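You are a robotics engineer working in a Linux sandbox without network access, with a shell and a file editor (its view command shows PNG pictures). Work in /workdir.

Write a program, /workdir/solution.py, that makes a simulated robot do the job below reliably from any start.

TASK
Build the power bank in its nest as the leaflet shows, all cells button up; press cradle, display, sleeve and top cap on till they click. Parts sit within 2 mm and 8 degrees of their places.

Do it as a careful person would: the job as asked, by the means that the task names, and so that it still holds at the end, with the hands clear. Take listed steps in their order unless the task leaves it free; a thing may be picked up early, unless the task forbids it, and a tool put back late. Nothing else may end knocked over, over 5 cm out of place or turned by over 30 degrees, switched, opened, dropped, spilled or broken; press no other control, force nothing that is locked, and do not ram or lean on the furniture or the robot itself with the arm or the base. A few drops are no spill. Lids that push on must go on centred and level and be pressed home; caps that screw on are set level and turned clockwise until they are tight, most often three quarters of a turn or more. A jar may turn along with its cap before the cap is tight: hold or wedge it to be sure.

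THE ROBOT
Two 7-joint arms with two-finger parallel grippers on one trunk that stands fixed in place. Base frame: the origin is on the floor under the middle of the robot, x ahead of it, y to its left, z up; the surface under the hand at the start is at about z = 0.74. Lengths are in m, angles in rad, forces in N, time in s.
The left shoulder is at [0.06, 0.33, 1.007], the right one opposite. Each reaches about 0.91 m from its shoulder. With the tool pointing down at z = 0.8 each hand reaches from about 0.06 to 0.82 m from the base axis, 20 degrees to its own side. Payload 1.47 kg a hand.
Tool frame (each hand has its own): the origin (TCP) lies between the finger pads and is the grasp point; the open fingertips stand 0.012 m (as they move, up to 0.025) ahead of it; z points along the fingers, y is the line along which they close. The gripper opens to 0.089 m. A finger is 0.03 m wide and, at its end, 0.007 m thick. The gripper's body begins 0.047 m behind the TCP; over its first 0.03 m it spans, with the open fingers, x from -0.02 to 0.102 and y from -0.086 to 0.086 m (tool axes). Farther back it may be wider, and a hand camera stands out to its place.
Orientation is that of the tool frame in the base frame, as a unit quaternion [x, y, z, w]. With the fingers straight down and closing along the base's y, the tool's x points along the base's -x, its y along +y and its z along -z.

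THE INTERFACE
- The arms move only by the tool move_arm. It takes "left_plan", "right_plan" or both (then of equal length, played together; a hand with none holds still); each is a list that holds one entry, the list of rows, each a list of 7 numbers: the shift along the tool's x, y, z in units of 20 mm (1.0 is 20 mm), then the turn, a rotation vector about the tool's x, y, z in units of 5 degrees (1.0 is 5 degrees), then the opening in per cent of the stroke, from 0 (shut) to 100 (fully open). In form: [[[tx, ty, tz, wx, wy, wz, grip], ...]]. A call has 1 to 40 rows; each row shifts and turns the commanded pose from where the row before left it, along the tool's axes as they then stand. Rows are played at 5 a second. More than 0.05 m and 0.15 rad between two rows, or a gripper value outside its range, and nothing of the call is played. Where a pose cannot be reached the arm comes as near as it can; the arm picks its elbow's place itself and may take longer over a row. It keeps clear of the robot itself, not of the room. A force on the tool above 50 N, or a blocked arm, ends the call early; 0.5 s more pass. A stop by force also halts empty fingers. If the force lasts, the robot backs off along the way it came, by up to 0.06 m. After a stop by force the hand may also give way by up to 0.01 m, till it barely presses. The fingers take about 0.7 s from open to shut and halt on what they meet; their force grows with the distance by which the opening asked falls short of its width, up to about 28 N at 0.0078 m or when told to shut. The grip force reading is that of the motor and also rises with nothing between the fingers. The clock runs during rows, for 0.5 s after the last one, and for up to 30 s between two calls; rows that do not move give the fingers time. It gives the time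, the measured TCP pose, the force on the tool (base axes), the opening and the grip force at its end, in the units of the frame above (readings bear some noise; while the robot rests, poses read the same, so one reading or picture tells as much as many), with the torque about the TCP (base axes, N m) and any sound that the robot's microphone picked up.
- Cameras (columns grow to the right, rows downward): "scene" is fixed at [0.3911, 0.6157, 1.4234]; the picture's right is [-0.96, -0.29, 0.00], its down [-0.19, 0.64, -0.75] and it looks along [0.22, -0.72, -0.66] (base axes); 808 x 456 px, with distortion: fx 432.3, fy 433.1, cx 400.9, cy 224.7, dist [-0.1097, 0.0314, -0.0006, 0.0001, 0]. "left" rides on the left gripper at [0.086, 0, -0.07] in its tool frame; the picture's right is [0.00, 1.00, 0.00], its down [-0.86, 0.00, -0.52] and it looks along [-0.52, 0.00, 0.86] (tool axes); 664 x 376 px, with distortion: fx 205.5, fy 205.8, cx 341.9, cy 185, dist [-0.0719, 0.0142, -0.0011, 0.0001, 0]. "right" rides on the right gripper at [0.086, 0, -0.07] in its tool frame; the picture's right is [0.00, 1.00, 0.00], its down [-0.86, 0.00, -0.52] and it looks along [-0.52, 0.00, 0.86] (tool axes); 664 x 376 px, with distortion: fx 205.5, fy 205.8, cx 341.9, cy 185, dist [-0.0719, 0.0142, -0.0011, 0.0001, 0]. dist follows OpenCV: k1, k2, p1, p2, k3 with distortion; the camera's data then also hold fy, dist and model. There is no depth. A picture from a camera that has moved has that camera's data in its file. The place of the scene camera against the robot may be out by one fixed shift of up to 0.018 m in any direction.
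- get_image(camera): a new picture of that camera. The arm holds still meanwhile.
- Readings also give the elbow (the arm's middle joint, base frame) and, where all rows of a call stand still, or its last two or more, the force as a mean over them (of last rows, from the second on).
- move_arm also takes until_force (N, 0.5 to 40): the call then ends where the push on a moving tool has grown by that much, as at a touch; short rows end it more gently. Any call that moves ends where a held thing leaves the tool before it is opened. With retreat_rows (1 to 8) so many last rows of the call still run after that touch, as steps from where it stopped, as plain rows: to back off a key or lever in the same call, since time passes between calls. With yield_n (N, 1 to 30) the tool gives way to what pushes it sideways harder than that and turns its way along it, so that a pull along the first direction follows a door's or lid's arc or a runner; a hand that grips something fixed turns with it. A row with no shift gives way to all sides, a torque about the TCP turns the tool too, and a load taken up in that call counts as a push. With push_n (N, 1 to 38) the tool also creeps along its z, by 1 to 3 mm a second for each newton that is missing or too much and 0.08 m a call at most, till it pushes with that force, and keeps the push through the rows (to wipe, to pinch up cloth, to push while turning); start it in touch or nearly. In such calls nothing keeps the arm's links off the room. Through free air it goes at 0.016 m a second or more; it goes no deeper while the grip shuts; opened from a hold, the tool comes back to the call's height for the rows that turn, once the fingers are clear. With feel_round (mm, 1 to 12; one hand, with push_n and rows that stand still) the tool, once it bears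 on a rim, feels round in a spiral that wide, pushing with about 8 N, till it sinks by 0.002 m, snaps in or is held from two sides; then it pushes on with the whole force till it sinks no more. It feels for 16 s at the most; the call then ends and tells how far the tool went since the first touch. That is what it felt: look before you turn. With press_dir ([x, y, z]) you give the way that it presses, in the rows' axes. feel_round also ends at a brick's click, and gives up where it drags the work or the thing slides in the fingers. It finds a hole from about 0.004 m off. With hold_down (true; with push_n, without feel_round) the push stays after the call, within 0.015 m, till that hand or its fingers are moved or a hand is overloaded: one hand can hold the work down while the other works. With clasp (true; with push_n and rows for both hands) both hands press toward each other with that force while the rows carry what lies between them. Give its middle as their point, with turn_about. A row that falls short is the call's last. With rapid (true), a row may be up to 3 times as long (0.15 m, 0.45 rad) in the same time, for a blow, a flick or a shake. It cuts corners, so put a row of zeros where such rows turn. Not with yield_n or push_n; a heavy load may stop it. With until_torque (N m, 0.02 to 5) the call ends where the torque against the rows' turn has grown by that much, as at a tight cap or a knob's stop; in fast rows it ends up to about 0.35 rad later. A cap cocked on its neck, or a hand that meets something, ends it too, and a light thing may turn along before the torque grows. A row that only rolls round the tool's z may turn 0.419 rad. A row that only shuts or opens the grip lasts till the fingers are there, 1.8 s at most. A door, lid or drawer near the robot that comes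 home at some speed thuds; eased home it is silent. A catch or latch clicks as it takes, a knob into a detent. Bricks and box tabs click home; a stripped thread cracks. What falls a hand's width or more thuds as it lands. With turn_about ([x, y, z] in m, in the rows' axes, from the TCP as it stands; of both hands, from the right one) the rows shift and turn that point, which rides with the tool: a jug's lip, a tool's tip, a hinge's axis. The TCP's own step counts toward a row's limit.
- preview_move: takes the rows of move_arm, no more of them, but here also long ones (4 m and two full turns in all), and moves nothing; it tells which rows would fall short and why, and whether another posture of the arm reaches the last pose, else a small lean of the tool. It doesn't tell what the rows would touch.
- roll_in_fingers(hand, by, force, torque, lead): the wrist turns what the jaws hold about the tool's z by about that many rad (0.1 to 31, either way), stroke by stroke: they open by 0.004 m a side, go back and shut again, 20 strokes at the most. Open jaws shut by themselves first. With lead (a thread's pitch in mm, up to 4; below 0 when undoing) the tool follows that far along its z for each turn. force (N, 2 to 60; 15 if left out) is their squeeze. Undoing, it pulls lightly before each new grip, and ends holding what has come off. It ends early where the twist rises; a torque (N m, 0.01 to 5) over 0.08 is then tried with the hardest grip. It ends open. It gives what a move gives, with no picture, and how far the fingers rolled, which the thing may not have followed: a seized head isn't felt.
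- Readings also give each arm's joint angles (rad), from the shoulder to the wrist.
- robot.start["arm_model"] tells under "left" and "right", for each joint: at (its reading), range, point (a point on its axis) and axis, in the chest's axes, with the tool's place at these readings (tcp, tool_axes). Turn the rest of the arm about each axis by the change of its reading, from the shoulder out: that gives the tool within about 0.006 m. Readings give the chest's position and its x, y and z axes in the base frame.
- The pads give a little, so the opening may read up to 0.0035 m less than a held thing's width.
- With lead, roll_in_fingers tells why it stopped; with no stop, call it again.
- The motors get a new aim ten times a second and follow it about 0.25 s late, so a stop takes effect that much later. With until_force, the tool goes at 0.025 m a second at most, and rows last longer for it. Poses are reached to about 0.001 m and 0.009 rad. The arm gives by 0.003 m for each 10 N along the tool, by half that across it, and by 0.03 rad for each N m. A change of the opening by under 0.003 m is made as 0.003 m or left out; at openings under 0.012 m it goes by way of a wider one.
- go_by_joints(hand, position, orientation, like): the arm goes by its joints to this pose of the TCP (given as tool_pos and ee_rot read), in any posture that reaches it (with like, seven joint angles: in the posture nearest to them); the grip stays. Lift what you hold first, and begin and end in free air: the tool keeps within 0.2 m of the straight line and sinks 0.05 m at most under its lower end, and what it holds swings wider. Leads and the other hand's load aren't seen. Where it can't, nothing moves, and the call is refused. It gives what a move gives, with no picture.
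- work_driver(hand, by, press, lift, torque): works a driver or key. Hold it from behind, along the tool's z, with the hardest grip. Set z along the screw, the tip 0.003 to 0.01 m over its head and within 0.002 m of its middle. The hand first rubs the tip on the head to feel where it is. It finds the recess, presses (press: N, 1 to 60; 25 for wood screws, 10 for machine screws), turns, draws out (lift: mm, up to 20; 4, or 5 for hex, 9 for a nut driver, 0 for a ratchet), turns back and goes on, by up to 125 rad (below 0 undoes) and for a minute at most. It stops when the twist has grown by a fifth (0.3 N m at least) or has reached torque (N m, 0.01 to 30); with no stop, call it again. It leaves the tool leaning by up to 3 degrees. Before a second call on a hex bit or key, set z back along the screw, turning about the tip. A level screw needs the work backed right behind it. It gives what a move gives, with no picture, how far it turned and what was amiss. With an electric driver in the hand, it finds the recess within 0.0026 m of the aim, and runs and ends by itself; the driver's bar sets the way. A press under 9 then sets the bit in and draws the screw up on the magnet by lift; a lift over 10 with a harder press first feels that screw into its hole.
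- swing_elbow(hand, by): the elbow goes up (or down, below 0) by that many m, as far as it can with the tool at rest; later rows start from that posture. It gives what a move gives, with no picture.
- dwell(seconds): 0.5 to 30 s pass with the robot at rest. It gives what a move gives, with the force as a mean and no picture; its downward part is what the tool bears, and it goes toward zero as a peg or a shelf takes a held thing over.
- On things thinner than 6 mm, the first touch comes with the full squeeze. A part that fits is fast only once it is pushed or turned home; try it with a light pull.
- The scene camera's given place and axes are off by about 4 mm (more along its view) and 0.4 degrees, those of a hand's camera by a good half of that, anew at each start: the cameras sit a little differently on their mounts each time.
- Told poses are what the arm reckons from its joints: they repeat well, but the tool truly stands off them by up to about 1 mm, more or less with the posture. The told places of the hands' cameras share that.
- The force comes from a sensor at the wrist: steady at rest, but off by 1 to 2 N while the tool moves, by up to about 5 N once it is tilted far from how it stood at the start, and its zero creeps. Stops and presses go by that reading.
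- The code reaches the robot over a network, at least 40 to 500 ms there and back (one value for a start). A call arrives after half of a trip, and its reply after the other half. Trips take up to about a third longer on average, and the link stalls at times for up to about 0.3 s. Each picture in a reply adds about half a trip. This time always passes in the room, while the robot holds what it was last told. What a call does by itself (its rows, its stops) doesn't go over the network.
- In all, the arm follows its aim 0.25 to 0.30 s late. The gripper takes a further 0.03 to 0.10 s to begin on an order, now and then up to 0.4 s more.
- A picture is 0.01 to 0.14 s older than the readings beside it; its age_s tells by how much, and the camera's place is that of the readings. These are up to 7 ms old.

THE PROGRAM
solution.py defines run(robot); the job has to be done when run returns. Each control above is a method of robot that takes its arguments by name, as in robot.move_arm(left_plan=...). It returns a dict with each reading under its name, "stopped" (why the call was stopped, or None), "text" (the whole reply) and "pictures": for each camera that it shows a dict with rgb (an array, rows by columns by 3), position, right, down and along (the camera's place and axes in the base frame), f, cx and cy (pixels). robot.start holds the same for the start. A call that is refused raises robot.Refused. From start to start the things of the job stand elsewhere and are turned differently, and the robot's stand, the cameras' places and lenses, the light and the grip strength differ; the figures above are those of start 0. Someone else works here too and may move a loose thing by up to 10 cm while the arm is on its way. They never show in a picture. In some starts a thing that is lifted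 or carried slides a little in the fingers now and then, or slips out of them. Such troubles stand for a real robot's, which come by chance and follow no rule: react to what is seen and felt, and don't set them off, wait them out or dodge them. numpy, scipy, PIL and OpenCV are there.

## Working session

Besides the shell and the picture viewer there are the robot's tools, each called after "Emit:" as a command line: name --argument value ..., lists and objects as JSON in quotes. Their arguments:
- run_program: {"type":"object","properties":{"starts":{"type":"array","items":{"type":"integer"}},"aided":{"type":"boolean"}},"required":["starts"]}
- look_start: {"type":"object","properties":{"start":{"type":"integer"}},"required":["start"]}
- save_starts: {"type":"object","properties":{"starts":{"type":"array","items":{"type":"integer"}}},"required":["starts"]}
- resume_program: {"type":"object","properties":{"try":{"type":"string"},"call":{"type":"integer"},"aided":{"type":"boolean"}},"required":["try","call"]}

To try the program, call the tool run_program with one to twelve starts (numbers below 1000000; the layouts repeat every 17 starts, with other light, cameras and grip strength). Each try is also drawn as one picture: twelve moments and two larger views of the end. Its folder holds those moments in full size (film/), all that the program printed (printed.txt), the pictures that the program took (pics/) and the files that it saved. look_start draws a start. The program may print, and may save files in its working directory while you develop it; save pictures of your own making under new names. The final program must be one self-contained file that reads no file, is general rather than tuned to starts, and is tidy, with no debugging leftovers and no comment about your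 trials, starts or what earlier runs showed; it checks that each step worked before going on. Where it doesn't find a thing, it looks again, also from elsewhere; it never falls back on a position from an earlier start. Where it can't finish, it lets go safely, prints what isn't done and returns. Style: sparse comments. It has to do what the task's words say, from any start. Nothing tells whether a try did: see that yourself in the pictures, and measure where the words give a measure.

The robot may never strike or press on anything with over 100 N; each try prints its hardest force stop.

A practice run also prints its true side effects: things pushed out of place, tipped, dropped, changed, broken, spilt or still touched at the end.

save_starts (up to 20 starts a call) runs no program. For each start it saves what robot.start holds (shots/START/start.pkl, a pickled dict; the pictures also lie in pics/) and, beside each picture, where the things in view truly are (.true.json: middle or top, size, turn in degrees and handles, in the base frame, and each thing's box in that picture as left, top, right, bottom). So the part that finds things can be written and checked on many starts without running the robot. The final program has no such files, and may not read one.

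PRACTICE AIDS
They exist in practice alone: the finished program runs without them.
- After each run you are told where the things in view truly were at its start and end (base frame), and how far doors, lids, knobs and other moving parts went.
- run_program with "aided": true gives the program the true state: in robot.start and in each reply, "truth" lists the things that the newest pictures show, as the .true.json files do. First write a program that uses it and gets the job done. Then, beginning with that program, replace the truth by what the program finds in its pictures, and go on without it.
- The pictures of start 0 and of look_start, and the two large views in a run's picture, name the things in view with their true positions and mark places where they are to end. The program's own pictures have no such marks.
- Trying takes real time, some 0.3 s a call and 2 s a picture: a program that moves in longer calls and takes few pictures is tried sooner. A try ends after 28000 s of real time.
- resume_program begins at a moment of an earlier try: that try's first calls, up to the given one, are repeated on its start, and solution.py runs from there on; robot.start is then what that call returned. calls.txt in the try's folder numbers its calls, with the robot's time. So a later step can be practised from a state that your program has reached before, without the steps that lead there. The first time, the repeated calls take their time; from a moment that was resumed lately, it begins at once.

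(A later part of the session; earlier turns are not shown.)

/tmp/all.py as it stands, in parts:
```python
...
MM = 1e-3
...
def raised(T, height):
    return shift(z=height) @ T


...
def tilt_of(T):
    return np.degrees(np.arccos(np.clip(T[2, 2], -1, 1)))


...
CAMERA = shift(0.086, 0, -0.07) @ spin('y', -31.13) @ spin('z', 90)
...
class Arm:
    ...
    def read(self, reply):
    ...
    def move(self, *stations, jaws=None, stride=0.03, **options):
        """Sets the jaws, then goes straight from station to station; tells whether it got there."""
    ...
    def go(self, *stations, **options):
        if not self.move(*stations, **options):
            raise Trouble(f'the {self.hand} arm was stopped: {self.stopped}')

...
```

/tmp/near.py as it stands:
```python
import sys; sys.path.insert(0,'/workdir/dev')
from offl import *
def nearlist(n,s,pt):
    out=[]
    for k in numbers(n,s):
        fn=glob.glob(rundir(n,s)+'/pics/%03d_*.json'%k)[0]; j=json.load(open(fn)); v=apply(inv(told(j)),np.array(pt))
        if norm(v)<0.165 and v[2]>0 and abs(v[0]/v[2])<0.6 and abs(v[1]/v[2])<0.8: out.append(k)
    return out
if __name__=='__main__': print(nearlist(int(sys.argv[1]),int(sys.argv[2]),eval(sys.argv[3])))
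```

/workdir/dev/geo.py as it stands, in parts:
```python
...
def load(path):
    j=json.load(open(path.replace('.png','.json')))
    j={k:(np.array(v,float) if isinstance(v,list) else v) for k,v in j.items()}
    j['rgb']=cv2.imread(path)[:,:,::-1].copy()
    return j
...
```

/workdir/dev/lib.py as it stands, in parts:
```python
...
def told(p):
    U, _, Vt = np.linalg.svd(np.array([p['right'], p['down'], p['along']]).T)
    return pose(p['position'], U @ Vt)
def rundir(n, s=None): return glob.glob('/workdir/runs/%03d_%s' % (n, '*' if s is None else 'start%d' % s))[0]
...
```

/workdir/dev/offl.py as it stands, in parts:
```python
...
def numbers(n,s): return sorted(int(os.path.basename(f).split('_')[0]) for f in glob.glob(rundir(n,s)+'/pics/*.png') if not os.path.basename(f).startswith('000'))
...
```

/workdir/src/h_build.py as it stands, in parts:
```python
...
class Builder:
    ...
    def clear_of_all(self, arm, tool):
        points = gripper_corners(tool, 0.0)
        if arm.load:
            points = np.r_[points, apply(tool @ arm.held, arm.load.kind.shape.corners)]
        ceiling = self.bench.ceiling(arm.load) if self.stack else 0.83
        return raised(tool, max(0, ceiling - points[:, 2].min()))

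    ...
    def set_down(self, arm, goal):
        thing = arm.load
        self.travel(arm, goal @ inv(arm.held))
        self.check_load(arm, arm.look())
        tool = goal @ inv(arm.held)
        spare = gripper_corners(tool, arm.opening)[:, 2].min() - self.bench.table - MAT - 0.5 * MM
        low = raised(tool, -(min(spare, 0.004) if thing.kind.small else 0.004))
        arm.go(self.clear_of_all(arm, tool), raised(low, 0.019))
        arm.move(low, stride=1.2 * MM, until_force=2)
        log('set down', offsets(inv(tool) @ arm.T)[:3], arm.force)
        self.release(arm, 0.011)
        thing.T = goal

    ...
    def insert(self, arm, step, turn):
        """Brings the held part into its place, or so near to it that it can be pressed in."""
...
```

```bash
cd /workdir; cat runs/073_start210/printed.txt; ls runs/073_start210; grep -v "move_arm$\|get_image$\|go_by_joints$" runs/073_start210/calls.txt | head; tail -3 runs/073_start210/calls.txt; python3 - <<'E'
import sys; sys.path.insert(0,'/workdir/dev')
from offl import *
for k in numbers(73,210):
    if k>600:
        fn=glob.glob(rundir(73,210)+'/pics/%03d_*.json'%k)[0]; T=told(json.load(open(fn)))@inv(CAMERA)
        print(k,fn[-9:-5],(T[:3,3]*1e3).round().astype(int),round(180-tilt_of(T)),end=' | ')
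E
```

```text
the contact plate slipped out of the fingers; looking again
the contact plate was missed; looking again
the cell slipped out of the fingers; looking again
the cell was missed; looking again
the sleeve was missed; looking again
the right arm was stopped: stopped in row 5 (right hand): the force on the tool passed its limit at 60 N (the readings are from after the stop); the commanded pose is now the measured one; looking again
the power bank is built
calls.txt
film
film.png
pics
printed.txt
solution.py
1 1.1 s swing_elbow
2 2.1 s swing_elbow
807 1522.8 s move_arm
808 1526.2 s go_by_joints
809 1527.2 s move_arm
603 left [487 371 878] 0 | 605 left [487 320 793] 0 | 612 left [561 125 902] 0 | 614 left [561  65 867] 0 | 620 left [562  63 880] 5 | 623 left [602 372 879] 0 | 625 left [601 321 795] 0 | 633 left [572 125 902] 0 | 635 left [573  65 860] 0 | 642 left [573 125 902] 1 | 644 left [571  65 860] 1 | 649 left [576  68 888] 1 | 652 left [606 307 888] 0 | 654 left [652 319 787] 0 | 661 left [572 119 910] 0 | 663 left [572  60 868] 0 | 672 left [690 173 887] 0 | 674 left [697 118 787] 0 | 681 left [572  97 911] 0 | 683 left [572  28 867] 0 | 686 left [572  27 888] 1 | 688 left [572 101 888] 1 | 694 ight [390  47 889] 0 | 696 ight [421  42 888] 0 | 698 ight [419  44 815] 4 | 704 ight [418 -18 951] 52 | 708 left [ 455   94 1043] 52 | 710 left [476  68 971] 54 | 718 ight [ 503 -107  913] 90 | 723 ight [527 -92 910] 0 | 730 ight [ 420 -301  920] 10 | 733 ight [ 660 -301  920] 15 | 736 ight [ 660 -101  920] 15 | 739 ight [ 420 -101  921] 10 | 744 left [422 300 920] 10 | 747 left [662 300 920] 15 | 750 left [661 100 920] 15 | 753 left [421 100 920] 10 | 759 ight [513 -99 894] 0 | 762 ight [ 513 -100  895] 0 | 767 left [453  11 890] 45 | 769 left [493 -61 890] 45 |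 771 left [460  -1 865] 45 | 783 left [602 217 947] 45 | 790 left [568 157 888] 0 | 792 left [598 209 856] 0 | 800 left [572 117 948] 0 | 802 left [572  64 925] 0 | 813 left [571  97 900] 0 | 815 left [572 100 886] 0 | 820 ight [ 452 -173  888] 0 | 823 ight [573 -27 901] 0 | 825 ight [573 -30 888] 0 | 828 ight [ 453 -163  888] 0 | 831 ight [572 -27 902] 0 | 833 ight [571 -30 888] 0 | 836 ight [ 452 -163  888] 0 | 838 ight [ 499 -175  787] 0 | 846 ight [570 124 911] 0 | 851 ight [571  63 894] 0 | 861 ight [571   2 907] 0 | 
```

```bash
cd /workdir; python3 - <<'E'
import cv2,glob,numpy as np
I=[]
for k in (704,708,710,718,723,759):
    f=glob.glob('runs/073_start210/pics/%d_*.png'%k)[0]; im=cv2.imread(f); im=(255*(im/255.)**.7).astype(np.uint8); cv2.putText(im,f[-13:-4],(2,16),0,.6,(0,255,255),1); I.append(cv2.resize(im,(520,295)))
cv2.imwrite('/tmp/a.png',np.vstack([np.hstack(I[:3]),np.hstack(I[3:])]))
E
sed -n '/^6[6-9][0-9] /p' runs/073_start210/calls.txt | sed -n 3,32p | tr '\n' ';'; grep -n "def go\b" -A22 src/e_arm.py; grep -n "def move" -A48 src/e_arm.py
```

```text
662 1241.9 s move_arm;663 1244.0 s go_by_joints;664 1244.9 s move_arm;665 1245.1 s get_image;666 1249.9 s move_arm;667 1251.9 s move_arm;668 1254.4 s go_by_joints;669 1255.7 s move_arm;670 1255.8 s get_image;671 1260.1 s move_arm;672 1261.2 s move_arm;673 1263.3 s move_arm;674 1265.0 s go_by_joints;675 1265.9 s move_arm;676 1266.0 s get_image;677 1268.1 s go_by_joints;678 1269.0 s move_arm;679 1269.1 s get_image;680 1271.4 s go_by_joints;681 1273.1 s move_arm;682 1273.3 s get_image;683 1275.2 s go_by_joints;684 1276.1 s move_arm;685 1276.3 s get_image;686 1280.1 s go_by_joints;687 1281.0 s move_arm;688 1284.0 s go_by_joints;689 1285.7 s move_arm;690 1285.9 s get_image;691 1287.9 s go_by_joints;132:    def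 go(self, *stations, **options):
133-        if not self.move(*stations, **options):
134-            raise Trouble(f'the {self.hand} arm was stopped: {self.stopped}')
135-
136-    def by_joints(self, T, joints, splits=2):
137-        """Goes by the joints; a way that the robot refuses is tried in two halves."""
138-        try:
139-            self.read(self.robot.go_by_joints(hand=self.hand, position=(T[:3, 3] - self.bias).tolist(),
140-                                              orientation=Rotation.from_matrix(T[:3, :3]).as_quat().tolist(),
141-                                              like=joints.tolist()))
142-        except self.robot.Refused:
143-            if not splits:
144-                return self.go(T)
145-            halfway = (self.joints + joints) / 2
146-            between = self.chain.forward(halfway)[0]
147-            self.by_joints(raised(between, max(0, min(T[2, 3], self.T[2, 3]) - between[2, 3])), halfway, splits - 1)
148-            return self.by_joints(T, joints, splits - 1)
149-        self.sure = norm(T[:3, 3] - self.T[:3, 3]) < 3 * MM and not self.stopped
150-        self.aim = (T if self.sure else self.T).copy()
151-        self.check_hold()
152-        if self.stopped and 'left the tool' not in self.stopped:
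153-            raise Trouble(f'the {self.hand} arm was stopped: {self.stopped}')
154-
118:    def move(self, *stations, jaws=None, stride=0.03, **options):
119-        """Sets the jaws, then goes straight from station to station; tells whether it got there."""
120-        poses = []
121-        if jaws is not None:
122-            self.jaws, poses = float(np.clip(jaws, 0, STROKE)), [self.aim] * 2
123-        for start, end in zip((self.aim, *stations), stations):
124-            way, turn = end[:3, 3] - start[:3, 3], rotvec(inv(start) @ end)
125-            n = max(1, int(np.ceil(max(norm(way) / stride, norm(turn) / 0.12) - 1e-6)))
126-            poses += [pose(way * i / n) @ start @ twist(np.r_[0, 0, 0, turn * i / n]) for i in range(1, n + 1)]
127-        rest = self.play(poses[:40], **options) + poses[40:]
128-        if 'left the tool' in self.stopped or poses[40:] and not self.stopped:
129-            return self.move(*rest, stride=stride, **options)
130-        return not self.stopped
131-
132-    def go(self, *stations, **options):
133-        if not self.move(*stations, **options):
134-            raise Trouble(f'the {self.hand} arm was stopped: {self.stopped}')
135-
136-    def by_joints(self, T, joints, splits=2):
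137-        """Goes by the joints; a way that the robot refuses is tried in two halves."""
138-        try:
139-            self.read(self.robot.go_by_joints(hand=self.hand, position=(T[:3, 3] - self.bias).tolist(),
140-                                              orientation=Rotation.from_matrix(T[:3, :3]).as_quat().tolist(),
141-                                              like=joints.tolist()))
142-        except self.robot.Refused:
143-            if not splits:
144-                return self.go(T)
145-            halfway = (self.joints + joints) / 2
146-            between = self.chain.forward(halfway)[0]
147-            self.by_joints(raised(between, max(0, min(T[2, 3], self.T[2, 3]) - between[2, 3])), halfway, splits - 1)
148-            return self.by_joints(T, joints, splits - 1)
149-        self.sure = norm(T[:3, 3] - self.T[:3, 3]) < 3 * MM and not self.stopped
150-        self.aim = (T if self.sure else self.T).copy()
151-        self.check_hold()
152-        if self.stopped and 'left the tool' not in self.stopped:
153-            raise Trouble(f'the {self.hand} arm was stopped: {self.stopped}')
154-
155-    def raise_elbow(self):
156-        with contextlib.suppress(self.robot.Refused):
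157-            self.read(self.robot.swing_elbow(hand=self.hand, by=0.15))
158-        log('elbow', np.degrees(self.joints), self.stopped)
159-
160-    def trim(self, height):
161-        """Corrects the small error with which a height was reached."""
162-        for _ in range(3):
163-            if 0.3 * MM < abs(height - self.T[2, 3]) < 2 * MM:
164-                self.move(raised(self.aim, 0.7 * (height - self.T[2, 3])))
165-
166-    def probe(self, floor):
```

View /tmp/a.png

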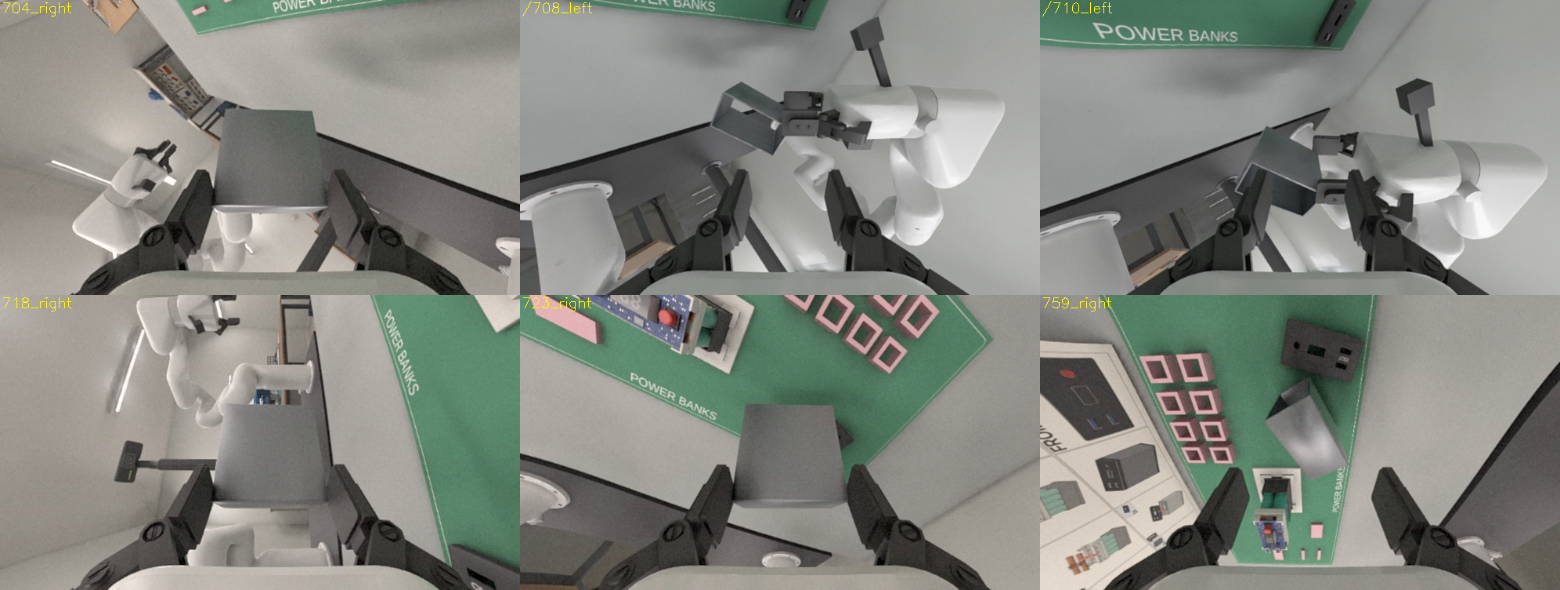

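```bash
cd /workdir; python3 - <<'E'
p='src/h_build.py'; s=open(p).read()
old='''        arm.go(self.clear_of_all(arm, tool), raised(low, 0.019))
        arm.move(low, stride=1.2 * MM, until_force=2)
'''
new='''        arm.go(self.clear_of_all(arm, tool))
        if arm.move(raised(low, 0.019), stride=0.005, until_force=8):
            arm.move(low, stride=1.2 * MM, until_force=2)
'''
assert old in s or new in s
s=s.replace(old,new); open(p,'w').write(s)
E
grep -n "def play" -A32 src/e_arm.py; diff -r dev/src_v19 src; python3 dev/clean.py; cat src/*.py > /tmp/all.py; python3 dev/flake.py /tmp/all.py | grep -v "{'log'}"; grep -n "log[(.]" solution.py; awk 'length>120' solution.py | wc -l; python3 -c "import ast;ast.parse(open('solution.py').read())"; rm -rf dev/src_v20; cp -r src dev/src_v20; cp solution.py dev/clean_v20.py
```

```text
92:    def play(self, poses, **options):
93-        """One call of move_arm through these poses; gives those that are left after a stop."""
94-        poses = [self.aim] + poses
95-        steps = [inv(a) @ b for a, b in zip(poses, poses[1:])]
96-        rows = [[*(s[:3, 3] / 0.02).tolist(), *(rotvec(s) / np.radians(5)).tolist(), 100 * self.jaws / STROKE]
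97-                for s in steps]
98-        try:
99-            self.read(self.robot.move_arm(**{self.hand + '_plan': [np.round(rows, 6).tolist()]}, **options))
100-        except self.robot.Refused as refusal:
101-            raise Trouble(f'a move was refused: {refusal}') from None
102-        row = re.search(r'row (\d+)', self.stopped)
103-        row = min(int(row[1]), len(rows)) if row else len(rows)
104-        self.aim, way = poses[row].copy(), poses[row][:3, 3] - poses[row - 1][:3, 3]
105-        if "row's line" in self.stopped:
106-            self.aim[:3, 3] += way * (way @ (self.T[:3, 3] - self.aim[:3, 3])) / (way @ way + 1e-14)
107-        lag = offsets(inv(self.aim) @ self.T)
108-        adrift = max(norm(lag[:3]) / 5, norm(lag[3:]) / 1.7) * (norm(self.force) < 2)
109-        if adrift > 3 and not options:
110-            self.stopped = self.stopped or 'a pose is out of reach'
111-        if 'push_n' in options:
112-            self.aim, self.sure = pose(-GIVE * self.force) @ self.T, False
113-        elif adrift > 1 or self.stopped and "row's line" not in self.stopped:
114-            self.aim, self.sure = self.T.copy(), False
115-        self.check_hold()
116-        return poses[row:]
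117-
118-    def move(self, *stations, jaws=None, stride=0.03, **options):
119-        """Sets the jaws, then goes straight from station to station; tells whether it got there."""
120-        poses = []
121-        if jaws is not None:
122-            self.jaws, poses = float(np.clip(jaws, 0, STROKE)), [self.aim] * 2
123-        for start, end in zip((self.aim, *stations), stations):
124-            way, turn = end[:3, 3] - start[:3, 3], rotvec(inv(start) @ end)
diff -r dev/src_v19/h_build.py src/h_build.py
292c292,293
<         upper = self.stack[[thing.kind for thing in self.stack].index(step.support):]
---
>         kinds = [thing.kind for thing in self.stack]
>         upper = self.stack[kinds.index(SPACER if SLEEVE in kinds else step.support):]
295c296,299
<         match = fit(merged(upper, T), T, pictures, (2, 2, 0.2, 0, 0, 1), cover=quads_of(others), rounds=6)
---
>         shape, cover, starts = merged(upper, T), quads_of(others), [T]
>         if SLEEVE in kinds:  # the edges of its rim are easily taken for one another
>             starts += [shift(*(self.nest.T - T)[:2, 3]) @ T @ shift(x * MM) for x in (-1.5, 1.5)]
>         match = best_of([fit(shape, start, pictures, (2, 2, 0.2, 0, 0, 1), cover=cover, rounds=6) for start in starts])
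418,419c422,424
<         arm.go(self.clear_of_all(arm, tool), raised(low, 0.019))
<         arm.move(low, stride=1.2 * MM, until_force=2)
---
>         arm.go(self.clear_of_all(arm, tool))
>         if arm.move(raised(low, 0.019), stride=0.005, until_force=8):
>             arm.move(low, stride=1.2 * MM, until_force=2)
2378 lines; longest 120
unused []
unused methods []
unused attrs set()
836:    glow, grey = np.log(total), ramp(np.maximum(np.maximum(r, g), b), 0.48, 0.41)
948:                ratio = np.log((now.clip(0) + 0.03) / (then.clip(0) + 0.03))
0
```

Emit:
run_program --starts '[216,217,218,219,220,221,222,223,224,225,226,227]'

```text
start 216: the program ran to its end; ended at 893 s after 498 calls; force stops 0; side effects: none; picture: runs/074_start216/film.png
truly, at the start (base frame, m): contact plate middle [0.495, 0.145, 0.755], turned -90.0 degrees; lithium cell middle [0.556, -0.083, 0.778], turned -123.0 degrees; lithium cell middle [0.762, -0.024, 0.77], turned -13.0 degrees; lithium cell middle [0.574, -0.139, 0.778], turned 155.0 degrees; lithium cell middle [0.687, -0.26, 0.778], turned 178.0 degrees; lithium cell middle [0.688, 0.074, 0.778], turned -128.0 degrees; lithium cell middle [0.638, -0.04, 0.778], turned 47.0 degrees; lithium cell middle [0.738, 0.045, 0.778], turned -179.0 degrees; lithium cell middle [0.598, -0.268, 0.778], turned -55.0 degrees; cell spacer middle [0.701, 0.184, 0.756], turned -36.0 degrees; contact bar middle [0.485, 0.27, 0.758], turned -90.0 degrees; contact bar middle [0.53, 0.27, 0.758], turned -90.0 degrees; charging board middle [0.6, 0.27, 0.76], turned -90.0 degrees; cell cradle middle [0.57, 0.145, 0.76], turned -90.0 degrees; charge display middle [0.655, 0.281, 0.751], turned -173.0 degrees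; metal sleeve middle [0.37, -0.023, 0.763], turned 7.0 degrees
truly, at the end (base frame, m): charging board middle [0.571, 0.016, 0.837], turned -90.0 degrees; power button cap middle [0.571, -0.014, 0.838], turned 121.0 degrees; charge display middle [0.571, 0.01, 0.838], turned 90.0 degrees; metal sleeve middle [0.57, 0.016, 0.797], turned 90.0 degrees; top cap middle [0.57, 0.02, 0.841], turned -90.0 degrees; power bank base middle [0.57, 0.016, 0.755], turned -90.0 degrees
the top cap is not home; looking again
stopped: RuntimeError('the top cap has clicked beside its place')
not done: top cap

start 217: the program ran to its end; ended at 1715 s after 841 calls; force stops 0; side effects: none; picture: runs/074_start217/film.png
truly, at the start (base frame, m): contact plate middle [0.545, 0.045, 0.755], turned -90.0 degrees; lithium cell middle [0.626, -0.19, 0.778], turned 23.0 degrees; lithium cell middle [0.64, -0.249, 0.778], turned -82.0 degrees; lithium cell middle [0.759, -0.131, 0.778], turned 54.0 degrees; lithium cell middle [0.643, -0.392, 0.778], turned -3.0 degrees; lithium cell middle [0.707, -0.073, 0.778], turned -50.0 degrees; lithium cell middle [0.66, -0.301, 0.778], turned -15.0 degrees; lithium cell middle [0.716, -0.017, 0.778], turned 75.0 degrees; lithium cell middle [0.783, -0.321, 0.778], turned -123.0 degrees; cell spacer middle [0.744, 0.064, 0.756], turned -115.0 degrees; contact bar middle [0.535, 0.17, 0.758], turned -90.0 degrees; contact bar middle [0.58, 0.17, 0.758], turned -90.0 degrees; charging board middle [0.65, 0.17, 0.76], turned -90.0 degrees; power button cap middle [0.775, -0.034, 0.751], turned 33.0 degrees; cell cradle middle [0.644, 0.072, 0.76], turned -101.0 degrees; charge display middle [0.727, 0.233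, 0.751], turned -86.0 degrees
truly, at the end (base frame, m): charging board middle [0.619, -0.085, 0.837], turned -90.0 degrees; charge display middle [0.619, -0.091, 0.838], turned -90.0 degrees; metal sleeve middle [0.62, -0.085, 0.797], turned 90.0 degrees; top cap middle [0.62, -0.085, 0.841], turned -90.0 degrees
the cradle has moved; looking again
the cell slipped out of the fingers; looking again
the cell slipped out of the fingers; looking again
the contact bar slipped out of the fingers; looking again
the contact bar slipped out of the fingers; looking again
the display was missed; looking again
the top cap slipped out of the fingers; looking again
the power bank is built

start 218: the program ran to its end; ended at 960 s after 532 calls; force stops 0; side effects: none; picture: runs/074_start218/film.png
truly, at the start (base frame, m): contact plate middle [0.495, 0.095, 0.755], turned -90.0 degrees; lithium cell middle [0.734, 0.079, 0.778], turned -127.0 degrees; lithium cell middle [0.725, -0.051, 0.778], turned 130.0 degrees; lithium cell middle [0.58, -0.126, 0.778], turned 54.0 degrees; lithium cell middle [0.7, -0.343, 0.778], turned -163.0 degrees; lithium cell middle [0.622, -0.258, 0.778], turned -154.0 degrees; lithium cell middle [0.718, -0.104, 0.778], turned 72.0 degrees; lithium cell middle [0.636, 0.022, 0.778], turned -157.0 degrees; lithium cell middle [0.754, -0.324, 0.772], turned 111.0 degrees; cell spacer middle [0.634, -0.055, 0.756], turned 89.0 degrees; contact bar middle [0.485, 0.22, 0.758], turned -90.0 degrees; contact bar middle [0.53, 0.22, 0.758], turned -90.0 degrees; charging board middle [0.6, 0.22, 0.76], turned -90.0 degrees; power button cap middle [0.581, 0.159, 0.751], turned -46.0 degrees; cell cradle middle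 [0.57, 0.095, 0.76], turned -90.0 degrees; charge display middle [0.579, 0.302, 0.751], turned -42.0 degrees
truly, at the end (base frame, m): cell spacer middle [0.571, -0.035, 0.825], turned 90.0 degrees; contact bar middle [0.561, -0.035, 0.828], turned -90.0 degrees; contact bar middle [0.581, -0.035, 0.828], turned -90.0 degrees; charging board middle [0.571, -0.035, 0.837], turned -90.0 degrees; power button cap middle [0.571, -0.065, 0.838], turned -91.0 degrees; charge display middle [0.571, -0.041, 0.838], turned -90.0 degrees; metal sleeve middle [0.57, -0.035, 0.797], turned 90.0 degrees; top cap middle [0.57, -0.035, 0.841], turned -90.0 degrees; power bank base middle [0.57, -0.035, 0.755], turned -90.0 degrees
the cell slipped out of the fingers; looking again
the contact bar slipped out of the fingers; looking again
the power bank is built

start 219: the program ran to its end; ended at 925 s after 569 calls; force stops 0; side effects: none; picture: runs/074_start219/film.png
truly, at the start (base frame, m): contact plate middle [0.495, 0.195, 0.755], turned -90.0 degrees; lithium cell middle [0.554, -0.087, 0.778], turned 111.0 degrees; lithium cell middle [0.692, 0.014, 0.778], turned 92.0 degrees; lithium cell middle [0.562, -0.051, 0.778], turned 162.0 degrees; lithium cell middle [0.739, -0.176, 0.778], turned -146.0 degrees; lithium cell middle [0.59, -0.089, 0.778], turned 86.0 degrees; lithium cell middle [0.731, -0.029, 0.778], turned 20.0 degrees; lithium cell middle [0.629, 0.1, 0.778], turned 104.0 degrees; lithium cell middle [0.647, -0.199, 0.778], turned -46.0 degrees; cell spacer middle [0.712, 0.144, 0.756], turned -71.0 degrees; contact bar middle [0.485, 0.32, 0.758], turned -90.0 degrees; contact bar middle [0.53, 0.32, 0.758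], turned -90.0 degrees; charging board middle [0.6, 0.32, 0.76], turned -90.0 degrees; power button cap middle [0.727, 0.067, 0.751], turned 55.0 degrees; cell cradle middle [0.57, 0.195, 0.76], turned -90.0 degrees; charge display middle [0.72, 0.367, 0.751], turned 115.0 degrees
truly, at the end (base frame, m): charging board middle [0.57, 0.066, 0.837], turned -89.0 degrees; power button cap middle [0.57, 0.037, 0.838], turned 22.0 degrees; charge display middle [0.57, 0.06, 0.838], turned 91.0 degrees; metal sleeve middle [0.57, 0.065, 0.797], turned 91.0 degrees; top cap middle [0.57, 0.065, 0.841], turned -89.0 degrees; power bank base middle [0.57, 0.065, 0.755], turned -90.0 degrees; green work board middle [0.59, 0.065, 0.752], turned -90.0 degrees
the power bank is built

start 220: the program ran to its end; ended at 819 s after 488 calls; force stops 0; side effects: none; picture: runs/074_start220/film.png
truly, at the start (base frame, m): contact plate middle [0.545, 0.195, 0.755], turned -90.0 degrees; lithium cell middle [0.746, 0.195, 0.778], turned -103.0 degrees; lithium cell middle [0.625, -0.087, 0.778], turned -12.0 degrees; lithium cell middle [0.778, 0.019, 0.778], turned -60.0 degrees; lithium cell middle [0.765, -0.252, 0.778], turned 154.0 degrees; lithium cell middle [0.731, 0.01, 0.778], turned -119.0 degrees; lithium cell middle [0.783, 0.107, 0.778], turned 99.0 degrees; lithium cell middle [0.615, -0.009, 0.778], turned -135.0 degrees; lithium cell middle [0.685, -0.257, 0.778], turned -172.0 degrees; cell spacer middle [0.709, 0.097, 0.756], turned 156.0 degrees; contact bar middle [0.535, 0.32, 0.758], turned -90.0 degrees; contact bar middle [0.58, 0.32, 0.758], turned -90.0 degrees; charging board middle [0.65, 0.32, 0.76], turned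 -90.0 degrees; power button cap middle [0.66, 0.19, 0.751], turned 173.0 degrees; cell cradle middle [0.62, 0.195, 0.76], turned -90.0 degrees; charge display middle [0.707, 0.4, 0.751], turned -37.0 degrees
truly, at the end (base frame, m): charging board middle [0.62, 0.065, 0.837], turned -90.0 degrees; power button cap middle [0.62, 0.036, 0.838], turned 123.0 degrees; charge display middle [0.62, 0.059, 0.838], turned -90.0 degrees; metal sleeve middle [0.62, 0.065, 0.797], turned 90.0 degrees; top cap middle [0.62, 0.065, 0.841], turned -91.0 degrees
the cell slipped out of the fingers; looking again
the power bank is built

start 221: the program ran to its end; ended at 1040 s after 559 calls; force stops 1, the hardest at 50 N; side effects: none; picture: runs/074_start221/film.png
truly, at the start (base frame, m): contact plate middle [0.545, 0.095, 0.755], turned -90.0 degrees; lithium cell middle [0.636, -0.116, 0.778], turned -35.0 degrees; lithium cell middle [0.765, -0.083, 0.778], turned 90.0 degrees; lithium cell middle [0.702, -0.06, 0.778], turned 75.0 degrees; lithium cell middle [0.727, -0.321, 0.778], turned -96.0 degrees; lithium cell middle [0.611, -0.195, 0.778], turned 100.0 degrees; lithium cell middle [0.675, -0.224, 0.778], turned -164.0 degrees; lithium cell middle [0.777, -0.048, 0.778], turned -34.0 degrees; lithium cell middle [0.688, -0.343, 0.778], turned 12.0 degrees; cell spacer middle [0.702, 0.056, 0.756], turned 105.0 degrees; contact bar middle [0.535, 0.22, 0.758], turned -90.0 degrees; contact bar middle [0.58, 0.22, 0.758], turned -90.0 degrees; charging board middle [0.65, 0.22, 0.76], turned -90.0 degrees; power button cap middle [0.786, 0.185, 0.751], turned -137.0 degrees; cell cradle middle [0.62, 0.095, 0.76], turned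 -90.0 degrees; charge display middle [0.626, 0.318, 0.745], turned 22.0 degrees
truly, at the end (base frame, m): metal sleeve middle [0.62, -0.034, 0.797], turned 90.0 degrees; top cap middle [0.62, -0.034, 0.841], turned -90.0 degrees
the contact plate was missed; looking again
the sleeve was missed; looking again
the power bank is built

start 222: the program ran to its end; ended at 1081 s after 590 calls; force stops 0; side effects: none; picture: runs/074_start222/film.png
truly, at the start (base frame, m): contact plate middle [0.495, 0.145, 0.755], turned -90.0 degrees; lithium cell middle [0.621, -0.125, 0.778], turned 166.0 degrees; lithium cell middle [0.732, 0.035, 0.778], turned -177.0 degrees; lithium cell middle [0.568, -0.186, 0.778], turned -28.0 degrees; lithium cell middle [0.73, -0.246, 0.778], turned 179.0 degrees; lithium cell middle [0.729, -0.12, 0.778], turned 6.0 degrees; lithium cell middle [0.621, -0.05, 0.778], turned 30.0 degrees; lithium cell middle [0.61, -0.183, 0.778], turned 137.0 degrees; lithium cell middle [0.685, -0.253, 0.778], turned 20.0 degrees; cell spacer middle [0.671, 0.054, 0.756], turned -60.0 degrees; contact bar middle [0.485, 0.27, 0.758], turned -90.0 degrees; contact bar middle [0.53, 0.27, 0.758], turned -90.0 degrees; charging board middle [0.6, 0.27, 0.76], turned -90.0 degrees; power button cap middle [0.733, 0.192, 0.751], turned 35.0 degrees; cell cradle middle [0.65, 0.159, 0.76], turned 111.0 degrees; charge display middle [0.652, 0.362, 0.749], turned -114.0 degrees
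truly, at the end (base frame, m): cell spacer middle [0.571, 0.015, 0.825], turned -90.0 degrees; charging board middle [0.571, 0.015, 0.837], turned -91.0 degrees; power button cap middle [0.57, -0.014, 0.838], turned 12.0 degrees; charge display middle [0.571, 0.009, 0.838], turned -91.0 degrees; metal sleeve middle [0.571, 0.015, 0.797], turned 90.0 degrees; top cap middle [0.571, 0.015, 0.841], turned -91.0 degrees; power bank base middle [0.571, 0.015, 0.755], turned -90.0 degrees
the cell slipped out of the fingers; looking again
the power bank is built

start 223: the program ran to its end; ended at 829 s after 481 calls; force stops 0; side effects: none; picture: runs/074_start223/film.png
truly, at the start (base frame, m): contact plate middle [0.495, 0.145, 0.755], turned -90.0 degrees; lithium cell middle [0.692, -0.018, 0.778], turned 59.0 degrees; lithium cell middle [0.638, -0.025, 0.778], turned -165.0 degrees; lithium cell middle [0.739, 0.033, 0.778], turned 79.0 degrees; lithium cell middle [0.655, -0.304, 0.778], turned 73.0 degrees; lithium cell middle [0.652, 0.022, 0.778], turned -6.0 degrees; lithium cell middle [0.578, -0.098, 0.778], turned -131.0 degrees; lithium cell middle [0.564, -0.142, 0.778], turned -80.0 degrees; lithium cell middle [0.698, -0.239, 0.778], turned -132.0 degrees; cell spacer middle [0.682, 0.112, 0.756], turned -171.0 degrees; contact bar middle [0.485, 0.27, 0.758], turned -90.0 degrees; contact bar middle [0.53, 0.27, 0.758], turned -90.0 degrees; charging board middle [0.6, 0.27, 0.76], turned -90.0 degrees; power button cap middle [0.7, 0.188, 0.751], turned -147.0 degrees; cell cradle middle [0.57, 0.145, 0.76], turned -90.0 degrees; charge display middle [0.555, 0.347, 0.751], turned -56.0 degrees
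truly, at the end (base frame, m): charging board middle [0.57, 0.015, 0.837], turned -90.0 degrees; power button cap middle [0.57, -0.014, 0.838], turned -170.0 degrees; charge display middle [0.57, 0.009, 0.838], turned -90.0 degrees; metal sleeve middle [0.57, 0.015, 0.797], turned 90.0 degrees; top cap middle [0.57, 0.015, 0.841], turned -90.0 degrees; power bank base middle [0.57, 0.015, 0.755], turned -90.0 degrees
the power bank is built

start 224: the program ran to its end; ended at 1297 s after 743 calls; force stops 0; side effects: none; picture: runs/074_start224/film.png
truly, at the start (base frame, m): contact plate middle [0.495, 0.095, 0.755], turned -90.0 degrees; lithium cell middle [0.571, 0.04, 0.778], turned -30.0 degrees; lithium cell middle [0.548, 0.088, 0.778], turned -88.0 degrees; lithium cell middle [0.699, 0.077, 0.778], turned -116.0 degrees; lithium cell middle [0.622, -0.334, 0.778], turned 42.0 degrees; lithium cell middle [0.69, 0.004, 0.778], turned 117.0 degrees; lithium cell middle [0.564, -0.166, 0.778], turned 149.0 degrees; lithium cell middle [0.614, -0.187, 0.778], turned 80.0 degrees; lithium cell middle [0.581, -0.42, 0.749], turned 177.0 degrees; cell spacer middle [0.65, 0.095, 0.756], turned -90.0 degrees; contact bar middle [0.485, 0.22, 0.758], turned -90.0 degrees; contact bar middle [0.53, 0.22, 0.758], turned -90.0 degrees; charging board middle [0.6, 0.22, 0.76], turned -90.0 degrees; cell cradle middle [0.68, -0.083, 0.76], turned 179.0 degrees; charge display middle [0.718, 0.318, 0.745], turned 83.0 degrees; metal sleeve middle [0.45, -0.187, 0.769], turned -139.0 degrees
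truly, at the end (base frame, m): charging board middle [0.571, -0.035, 0.837], turned -90.0 degrees; charge display middle [0.571, -0.041, 0.838], turned 89.0 degrees; metal sleeve middle [0.571, -0.034, 0.797], turned 90.0 degrees; top cap middle [0.571, -0.038, 0.841], turned -90.0 degrees
the cell slipped out of the fingers; looking again
the sleeve has moved; looking again
the power bank is built

start 225: the program ran to its end; ended at 1020 s after 603 calls; force stops 0; side effects: none; picture: runs/074_start225/film.png
truly, at the start (base frame, m): contact plate middle [0.545, 0.045, 0.755], turned -90.0 degrees; lithium cell middle [0.775, -0.095, 0.778], turned 146.0 degrees; lithium cell middle [0.761, -0.001, 0.778], turned -5.0 degrees; lithium cell middle [0.786, -0.193, 0.778], turned -55.0 degrees; lithium cell middle [0.692, -0.359, 0.778], turned 8.0 degrees; lithium cell middle [0.753, -0.134, 0.778], turned 126.0 degrees; lithium cell middle [0.623, -0.222, 0.778], turned 160.0 degrees; lithium cell middle [0.718, -0.127, 0.778], turned 13.0 degrees; lithium cell middle [0.606, -0.321, 0.778], turned -102.0 degrees; cell spacer middle [0.747, 0.129, 0.756], turned -40.0 degrees; contact bar middle [0.535, 0.17, 0.758], turned -90.0 degrees; contact bar middle [0.58, 0.17, 0.758], turned -90.0 degrees; charging board middle [0.65, 0.17, 0.76], turned -90.0 degrees; power button cap middle [0.688, -0.081, 0.751], turned 153.0 degrees; cell cradle middle [0.642, 0.059, 0.76], turned 158.0 degrees; charge display middle [0.646, 0.236, 0.751], turned 112.0 degrees
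truly, at the end (base frame, m): cell spacer middle [0.62, -0.084, 0.825], turned -90.0 degrees; charging board middle [0.62, -0.084, 0.837], turned -89.0 degrees; power button cap middle [0.621, -0.113, 0.838], turned 56.0 degrees; charge display middle [0.62, -0.09, 0.838], turned 91.0 degrees; metal sleeve middle [0.62, -0.084, 0.797], turned 90.0 degrees; top cap middle [0.62, -0.084, 0.841], turned -90.0 degrees
the cradle has moved; looking again
the cell slipped out of the fingers; looking again
the contact bar slipped out of the fingers; looking again
the button is not home; looking again
the power bank is built

start 226: the program ran to its end; ended at 965 s after 503 calls; force stops 0; side effects: none; picture: runs/074_start226/film.png
truly, at the start (base frame, m): contact plate middle [0.495, 0.145, 0.755], turned -90.0 degrees; lithium cell middle [0.629, 0.067, 0.778], turned -111.0 degrees; lithium cell middle [0.655, 0.01, 0.778], turned 27.0 degrees; lithium cell middle [0.578, -0.192, 0.778], turned 16.0 degrees; lithium cell middle [0.595, -0.284, 0.778], turned 51.0 degrees; lithium cell middle [0.621, -0.038, 0.778], turned -157.0 degrees; lithium cell middle [0.721, 0.029, 0.778], turned 168.0 degrees; lithium cell middle [0.734, -0.133, 0.778], turned -132.0 degrees; lithium cell middle [0.701, -0.251, 0.778], turned -141.0 degrees; cell spacer middle [0.654, 0.119, 0.756], turned -8.0 degrees; contact bar middle [0.485, 0.27, 0.758], turned -90.0 degrees; contact bar middle [0.53, 0.27, 0.758], turned -90.0 degrees; charging board middle [0.6, 0.27, 0.76], turned -90.0 degrees; power button cap middle [0.7, 0.206, 0.751], turned 96.0 degrees; cell cradle middle [0.57, 0.145, 0.76], turned -90.0 degrees; charge display middle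 [0.724, 0.284, 0.751], turned 171.0 degrees
truly, at the end (base frame, m): charging board middle [0.57, 0.014, 0.837], turned -90.0 degrees; power button cap middle [0.57, -0.014, 0.838], turned 80.0 degrees; charge display middle [0.57, 0.008, 0.838], turned 90.0 degrees; metal sleeve middle [0.57, 0.015, 0.797], turned 90.0 degrees; top cap middle [0.57, 0.015, 0.841], turned -90.0 degrees; power bank base middle [0.57, 0.015, 0.755], turned -90.0 degrees
the power bank is built

start 227: the program ran to its end; ended at 774 s after 434 calls; force stops 0; side effects: none; picture: runs/074_start227/film.png
truly, at the start (base frame, m): contact plate middle [0.495, 0.195, 0.755], turned -90.0 degrees; lithium cell middle [0.698, 0.216, 0.778], turned -67.0 degrees; lithium cell middle [0.715, 0.063, 0.778], turned -131.0 degrees; lithium cell middle [0.59, -0.033, 0.778], turned 87.0 degrees; lithium cell middle [0.614, -0.232, 0.778], turned -30.0 degrees; lithium cell middle [0.677, 0.022, 0.778], turned 168.0 degrees; lithium cell middle [0.723, -0.009, 0.778], turned -115.0 degrees; lithium cell middle [0.578, -0.08, 0.778], turned 116.0 degrees; lithium cell middle [0.658, -0.255, 0.778], turned 108.0 degrees; cell spacer middle [0.651, 0.136, 0.756], turned 93.0 degrees; contact bar middle [0.485, 0.32, 0.758], turned -90.0 degrees; contact bar middle [0.53, 0.32, 0.758], turned -90.0 degrees; charging board middle [0.6, 0.32, 0.76], turned -90.0 degrees; cell cradle middle [0.57, 0.195, 0.76], turned -90.0 degrees; charge display middle [0.651, 0.319, 0.751], turned -166.0 degrees; metal sleeve middle [0.445, 0.039, 0.769], turned 170.0 degrees
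truly, at the end (base frame, m): cell spacer middle [0.571, 0.065, 0.825], turned 90.0 degrees; contact bar middle [0.581, 0.065, 0.828], turned -90.0 degrees; charging board middle [0.571, 0.065, 0.838], turned -90.0 degrees; power button cap middle [0.571, 0.035, 0.838], turned -107.0 degrees; charge display middle [0.571, 0.059, 0.838], turned 89.0 degrees; metal sleeve middle [0.57, 0.065, 0.797], turned 90.0 degrees; top cap middle [0.57, 0.065, 0.841], turned -90.0 degrees; green work board middle [0.59, 0.065, 0.752], turned -90.0 degrees
the power bank is built
```

```bash
cd /workdir; sed -n 166,212p src/e_arm.py; python3 /tmp/near.py 74 216 "(0.57,0.015,0.84)" | tail -c 100; python3 /tmp/near.py 74 224 "(0.57,-0.035,0.84)" | tail -c 100; tail -45 runs/074_start216/calls.txt | tr '\n' ';' ; echo; tail -32 runs/074_start224/calls.txt | tr '\n' ';'; grep -n "^CAP\|def cap_faces" -A12 src/c_parts.py | head -50
```

```text
    def probe(self, floor):
        """Seeks the way past a rim by light, straight touches round this spot, till the load sinks."""
        start, level = raised(self.aim, self.T[2, 3] - self.aim[2, 3]), self.T[2, 3]
        inner, outer = sorted(circle(0, 0, 0.7 * MM, 6)), circle(0, 0, 1.4 * MM, 8)
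        for yaw, spots in ((0, [(0, 0), *inner, *outer]), (0.6, inner), (-0.6, inner)):
            for spot in (shift(x, y) @ start @ spin('z', yaw) for x, y in spots):
                lifted = raised(self.aim, level + 2.5 * MM - self.aim[2, 3])
                self.move(lifted, raised(spot, 2.5 * MM), raised(spot, -2.5 * MM), stride=1.7 * MM)
                log('  probe', yaw, (spot - start)[:2, 3] / MM, (self.T - start)[:3, 3] / MM, self.force)
                if self.T[2, 3] < max(level - 1.5 * MM, floor):
                    return
        self.move(raised(self.aim, 5 * MM), raised(start, 2.5 * MM), start, stride=1.7 * MM)

    def feel(self):
        self.play([self.aim] * 2, push_n=4, feel_round=2.5, press_dir=(-self.aim[2, :3]).tolist())

    def push(self, force, floor):
        """Presses down till a click, this force or this height, leaning against the way in which the arm gives."""
        clicks, idle = self.clicks, self.force.clip(-0.5, 0.5)
        out = unit((self.T[:3, 3] - self.chain.shoulder) * (1, 1, 0))
        lean = Rotation.from_rotvec(-0.004 * np.cross(out, UP)).as_matrix()
        for _ in range(12):
            stride = min(4 * MM, GIVE * (41 - self.force[2]))
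            way = -stride * (UP + 0.3 * out) + 0.25 * MM * (self.force - idle) * (1, 1, 0)
            self.move(pose(self.aim[:3, 3] + way, lean @ self.aim[:3, :3]))
            log('  push', (self.T[:3, 3] - (0, 0, floor)) / MM, round(180 - tilt_of(self.T), 1), self.force, self.clicks - clicks, self.stopped)
            if self.stopped or self.clicks > clicks or self.force[2] > force or self.T[2, 3] < floor:
                break
        self.move(self.T, stride=0.012)

    def ease_out(self):
        """Draws out a thing that sits tight by a light, steady pull; tells whether it came free."""
        start = self.T[2, 3]
        for waits in range(100):
            self.move(raised(self.aim, GIVE * np.clip(10.5 + self.force[2], -4, 10)), stride=2 * MM)
            log('  ease', round((self.T[2, 3] - start) / MM, 1), self.force, round(self.opening / MM, 1), quiet=waits % 4)
            if waits and self.force[2] > -2.5:
                return True
            if not 0.1 * (waits - 10) < (self.T[2, 3] - start) / MM < 32:
                break
            self.read(self.robot.dwell(seconds=15))
        return False

    def look(self):
        data = self.robot.get_image(camera=self.hand)['pictures'][self.hand]
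        axes = Rotation.from_matrix(np.array([data['right'], data['down'], data['along']]).T).as_matrix()
        return Picture(data, pose(self.T[:3, 3], axes @ CAMERA[:3, :3].T), self.mount, self.opening)
317, 330, 332, 338, 353, 355, 360, 373, 375, 379, 391, 393, 412, 414, 419, 462, 464, 480, 495, 540]
399, 411, 413, 416, 429, 431, 451, 453, 456, 458, 617, 619, 642, 644, 657, 691, 737, 771, 777, 792]
453 831.0 s move_arm;454 831.9 s move_arm;455 832.9 s move_arm;456 833.8 s move_arm;457 834.8 s move_arm;458 835.7 s move_arm;459 836.6 s move_arm;460 837.9 s move_arm;461 839.0 s move_arm;462 841.4 s go_by_joints;463 843.5 s move_arm;464 843.7 s get_image;465 845.6 s go_by_joints;466 846.5 s move_arm;467 846.7 s get_image;468 848.2 s go_by_joints;469 849.1 s move_arm;470 849.3 s get_image;471 852.0 s go_by_joints;472 852.9 s move_arm;473 853.1 s get_image;474 857.1 s go_by_joints;475 858.8 s move_arm;476 861.9 s go_by_joints;477 862.8 s move_arm;478 863.0 s get_image;479 864.9 s go_by_joints;480 865.9 s move_arm;481 866.1 s get_image;482 867.7 s go_by_joints;483 868.6 s move_arm;484 868.8 s get_image;485 871.5 s go_by_joints;486 872.5 s move_arm;487 872.6 s get_image;488 878.1 s go_by_joints;489 879.1 s move_arm;490 880.4 s move_arm;491 880.6 s get_image;492 883.5 s go_by_joints;493 884.5 s move_arm;494 887.9 s go_by_joints;495 888.8 s move_arm;496 892.3 s go_by_joints;497 893.2 s move_arm;
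712 1251.8 s move_arm;713 1253.7 s move_arm;714 1255.5 s move_arm;715 1256.7 s move_arm;716 1258.3 s move_arm;717 1258.3 s get_image;718 1262.0 s move_arm;719 1264.1 s move_arm;720 1265.8 s move_arm;721 1268.0 s move_arm;722 1269.5 s move_arm;723 1269.6 s get_image;724 1271.9 s move_arm;725 1275.4 s move_arm;726 1276.1 s move_arm;727 1276.9 s move_arm;728 1277.7 s move_arm;729 1278.5 s move_arm;730 1279.4 s move_arm;731 1280.1 s move_arm;732 1280.9 s move_arm;733 1281.7 s move_arm;734 1282.5 s move_arm;735 1283.7 s move_arm;736 1285.2 s move_arm;737 1285.3 s get_image;738 1287.7 s go_by_joints;739 1288.5 s move_arm;740 1291.7 s go_by_joints;741 1292.5 s move_arm;742 1295.8 s go_by_joints;743 1296.6 s move_arm;89:def cap_faces():
90-    holes = [(-26.2, -7.85, 6.5, 2.8), (-26.2, 7.85, 6.5, 2.8), (6.2, 0, 9.9, 4.75), (29.2, 0, 3.6, 3.6)]
91-    outline, hole = oblong(0, 0, 43.55, 23.3), circle(29.2, 0, 3.6)
92-    faces = grille(43.55, 23.3, holes, 11.3, 12.95, 'cap', 'window') + walls(outline, 4, 11.3, 'cap')
93-    faces += band(circle(29.2, 0, 5.4), 12.95, hole, 12.95, 'cap') + walls(hole[::-1], 11.3, 12.95, 'window')
94-    faces += grille(41.95, 21.7, [(0, 0, 40.75, 20.5)], 0, 11.3, 'lip', 'lip')
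95-    faces += band(oblong(0, 0, 41.95, 21.7), 4, outline, 4, 'lip') + lid(oblong(-26.2, 0, 6.5, 2.2), 12.97, 'print')
96-    for i, hole in enumerate(holes):
97-        faces += lid(oblong(*hole), 11.3, f'view{i}')
98-    return faces
99-
100-
101-def finger_faces(opening):
--
159:CAP = Kind('top cap', cap_faces(), 'dark', 0.8, 13, 360, 0.45, 20, TUMBLES[:3])
160-STANDS = {kind: Kind('stand', prism(oblong(0, 0, *kind.size[:2] / MM * 0.35), -STAND / MM, 0, 'stand'))
161-          for kind in (PLATE, BAR, BOARD)}
162-LOOK_ALIKES = {PLATE: FLIPPED, CRADLE: FLIPPED, CELL: FLIPPED, SPACER: FLIPPED, BOARD: HALF_TURNS, CAP: HALF_TURNS,
163-               DISPLAY: FLIPPED + ON_SIDE, BUTTON: [spin('z', yaw) @ spin('y', 90) for yaw in range(0, 180, 45)],
164-               SLEEVE: [spin('y', 90)]}
165-KINDS = (NEST, RACK, CELL, BOARD, BAR, BUTTON, SPACER, PLATE, CRADLE, SLEEVE, CAP, DISPLAY)
```

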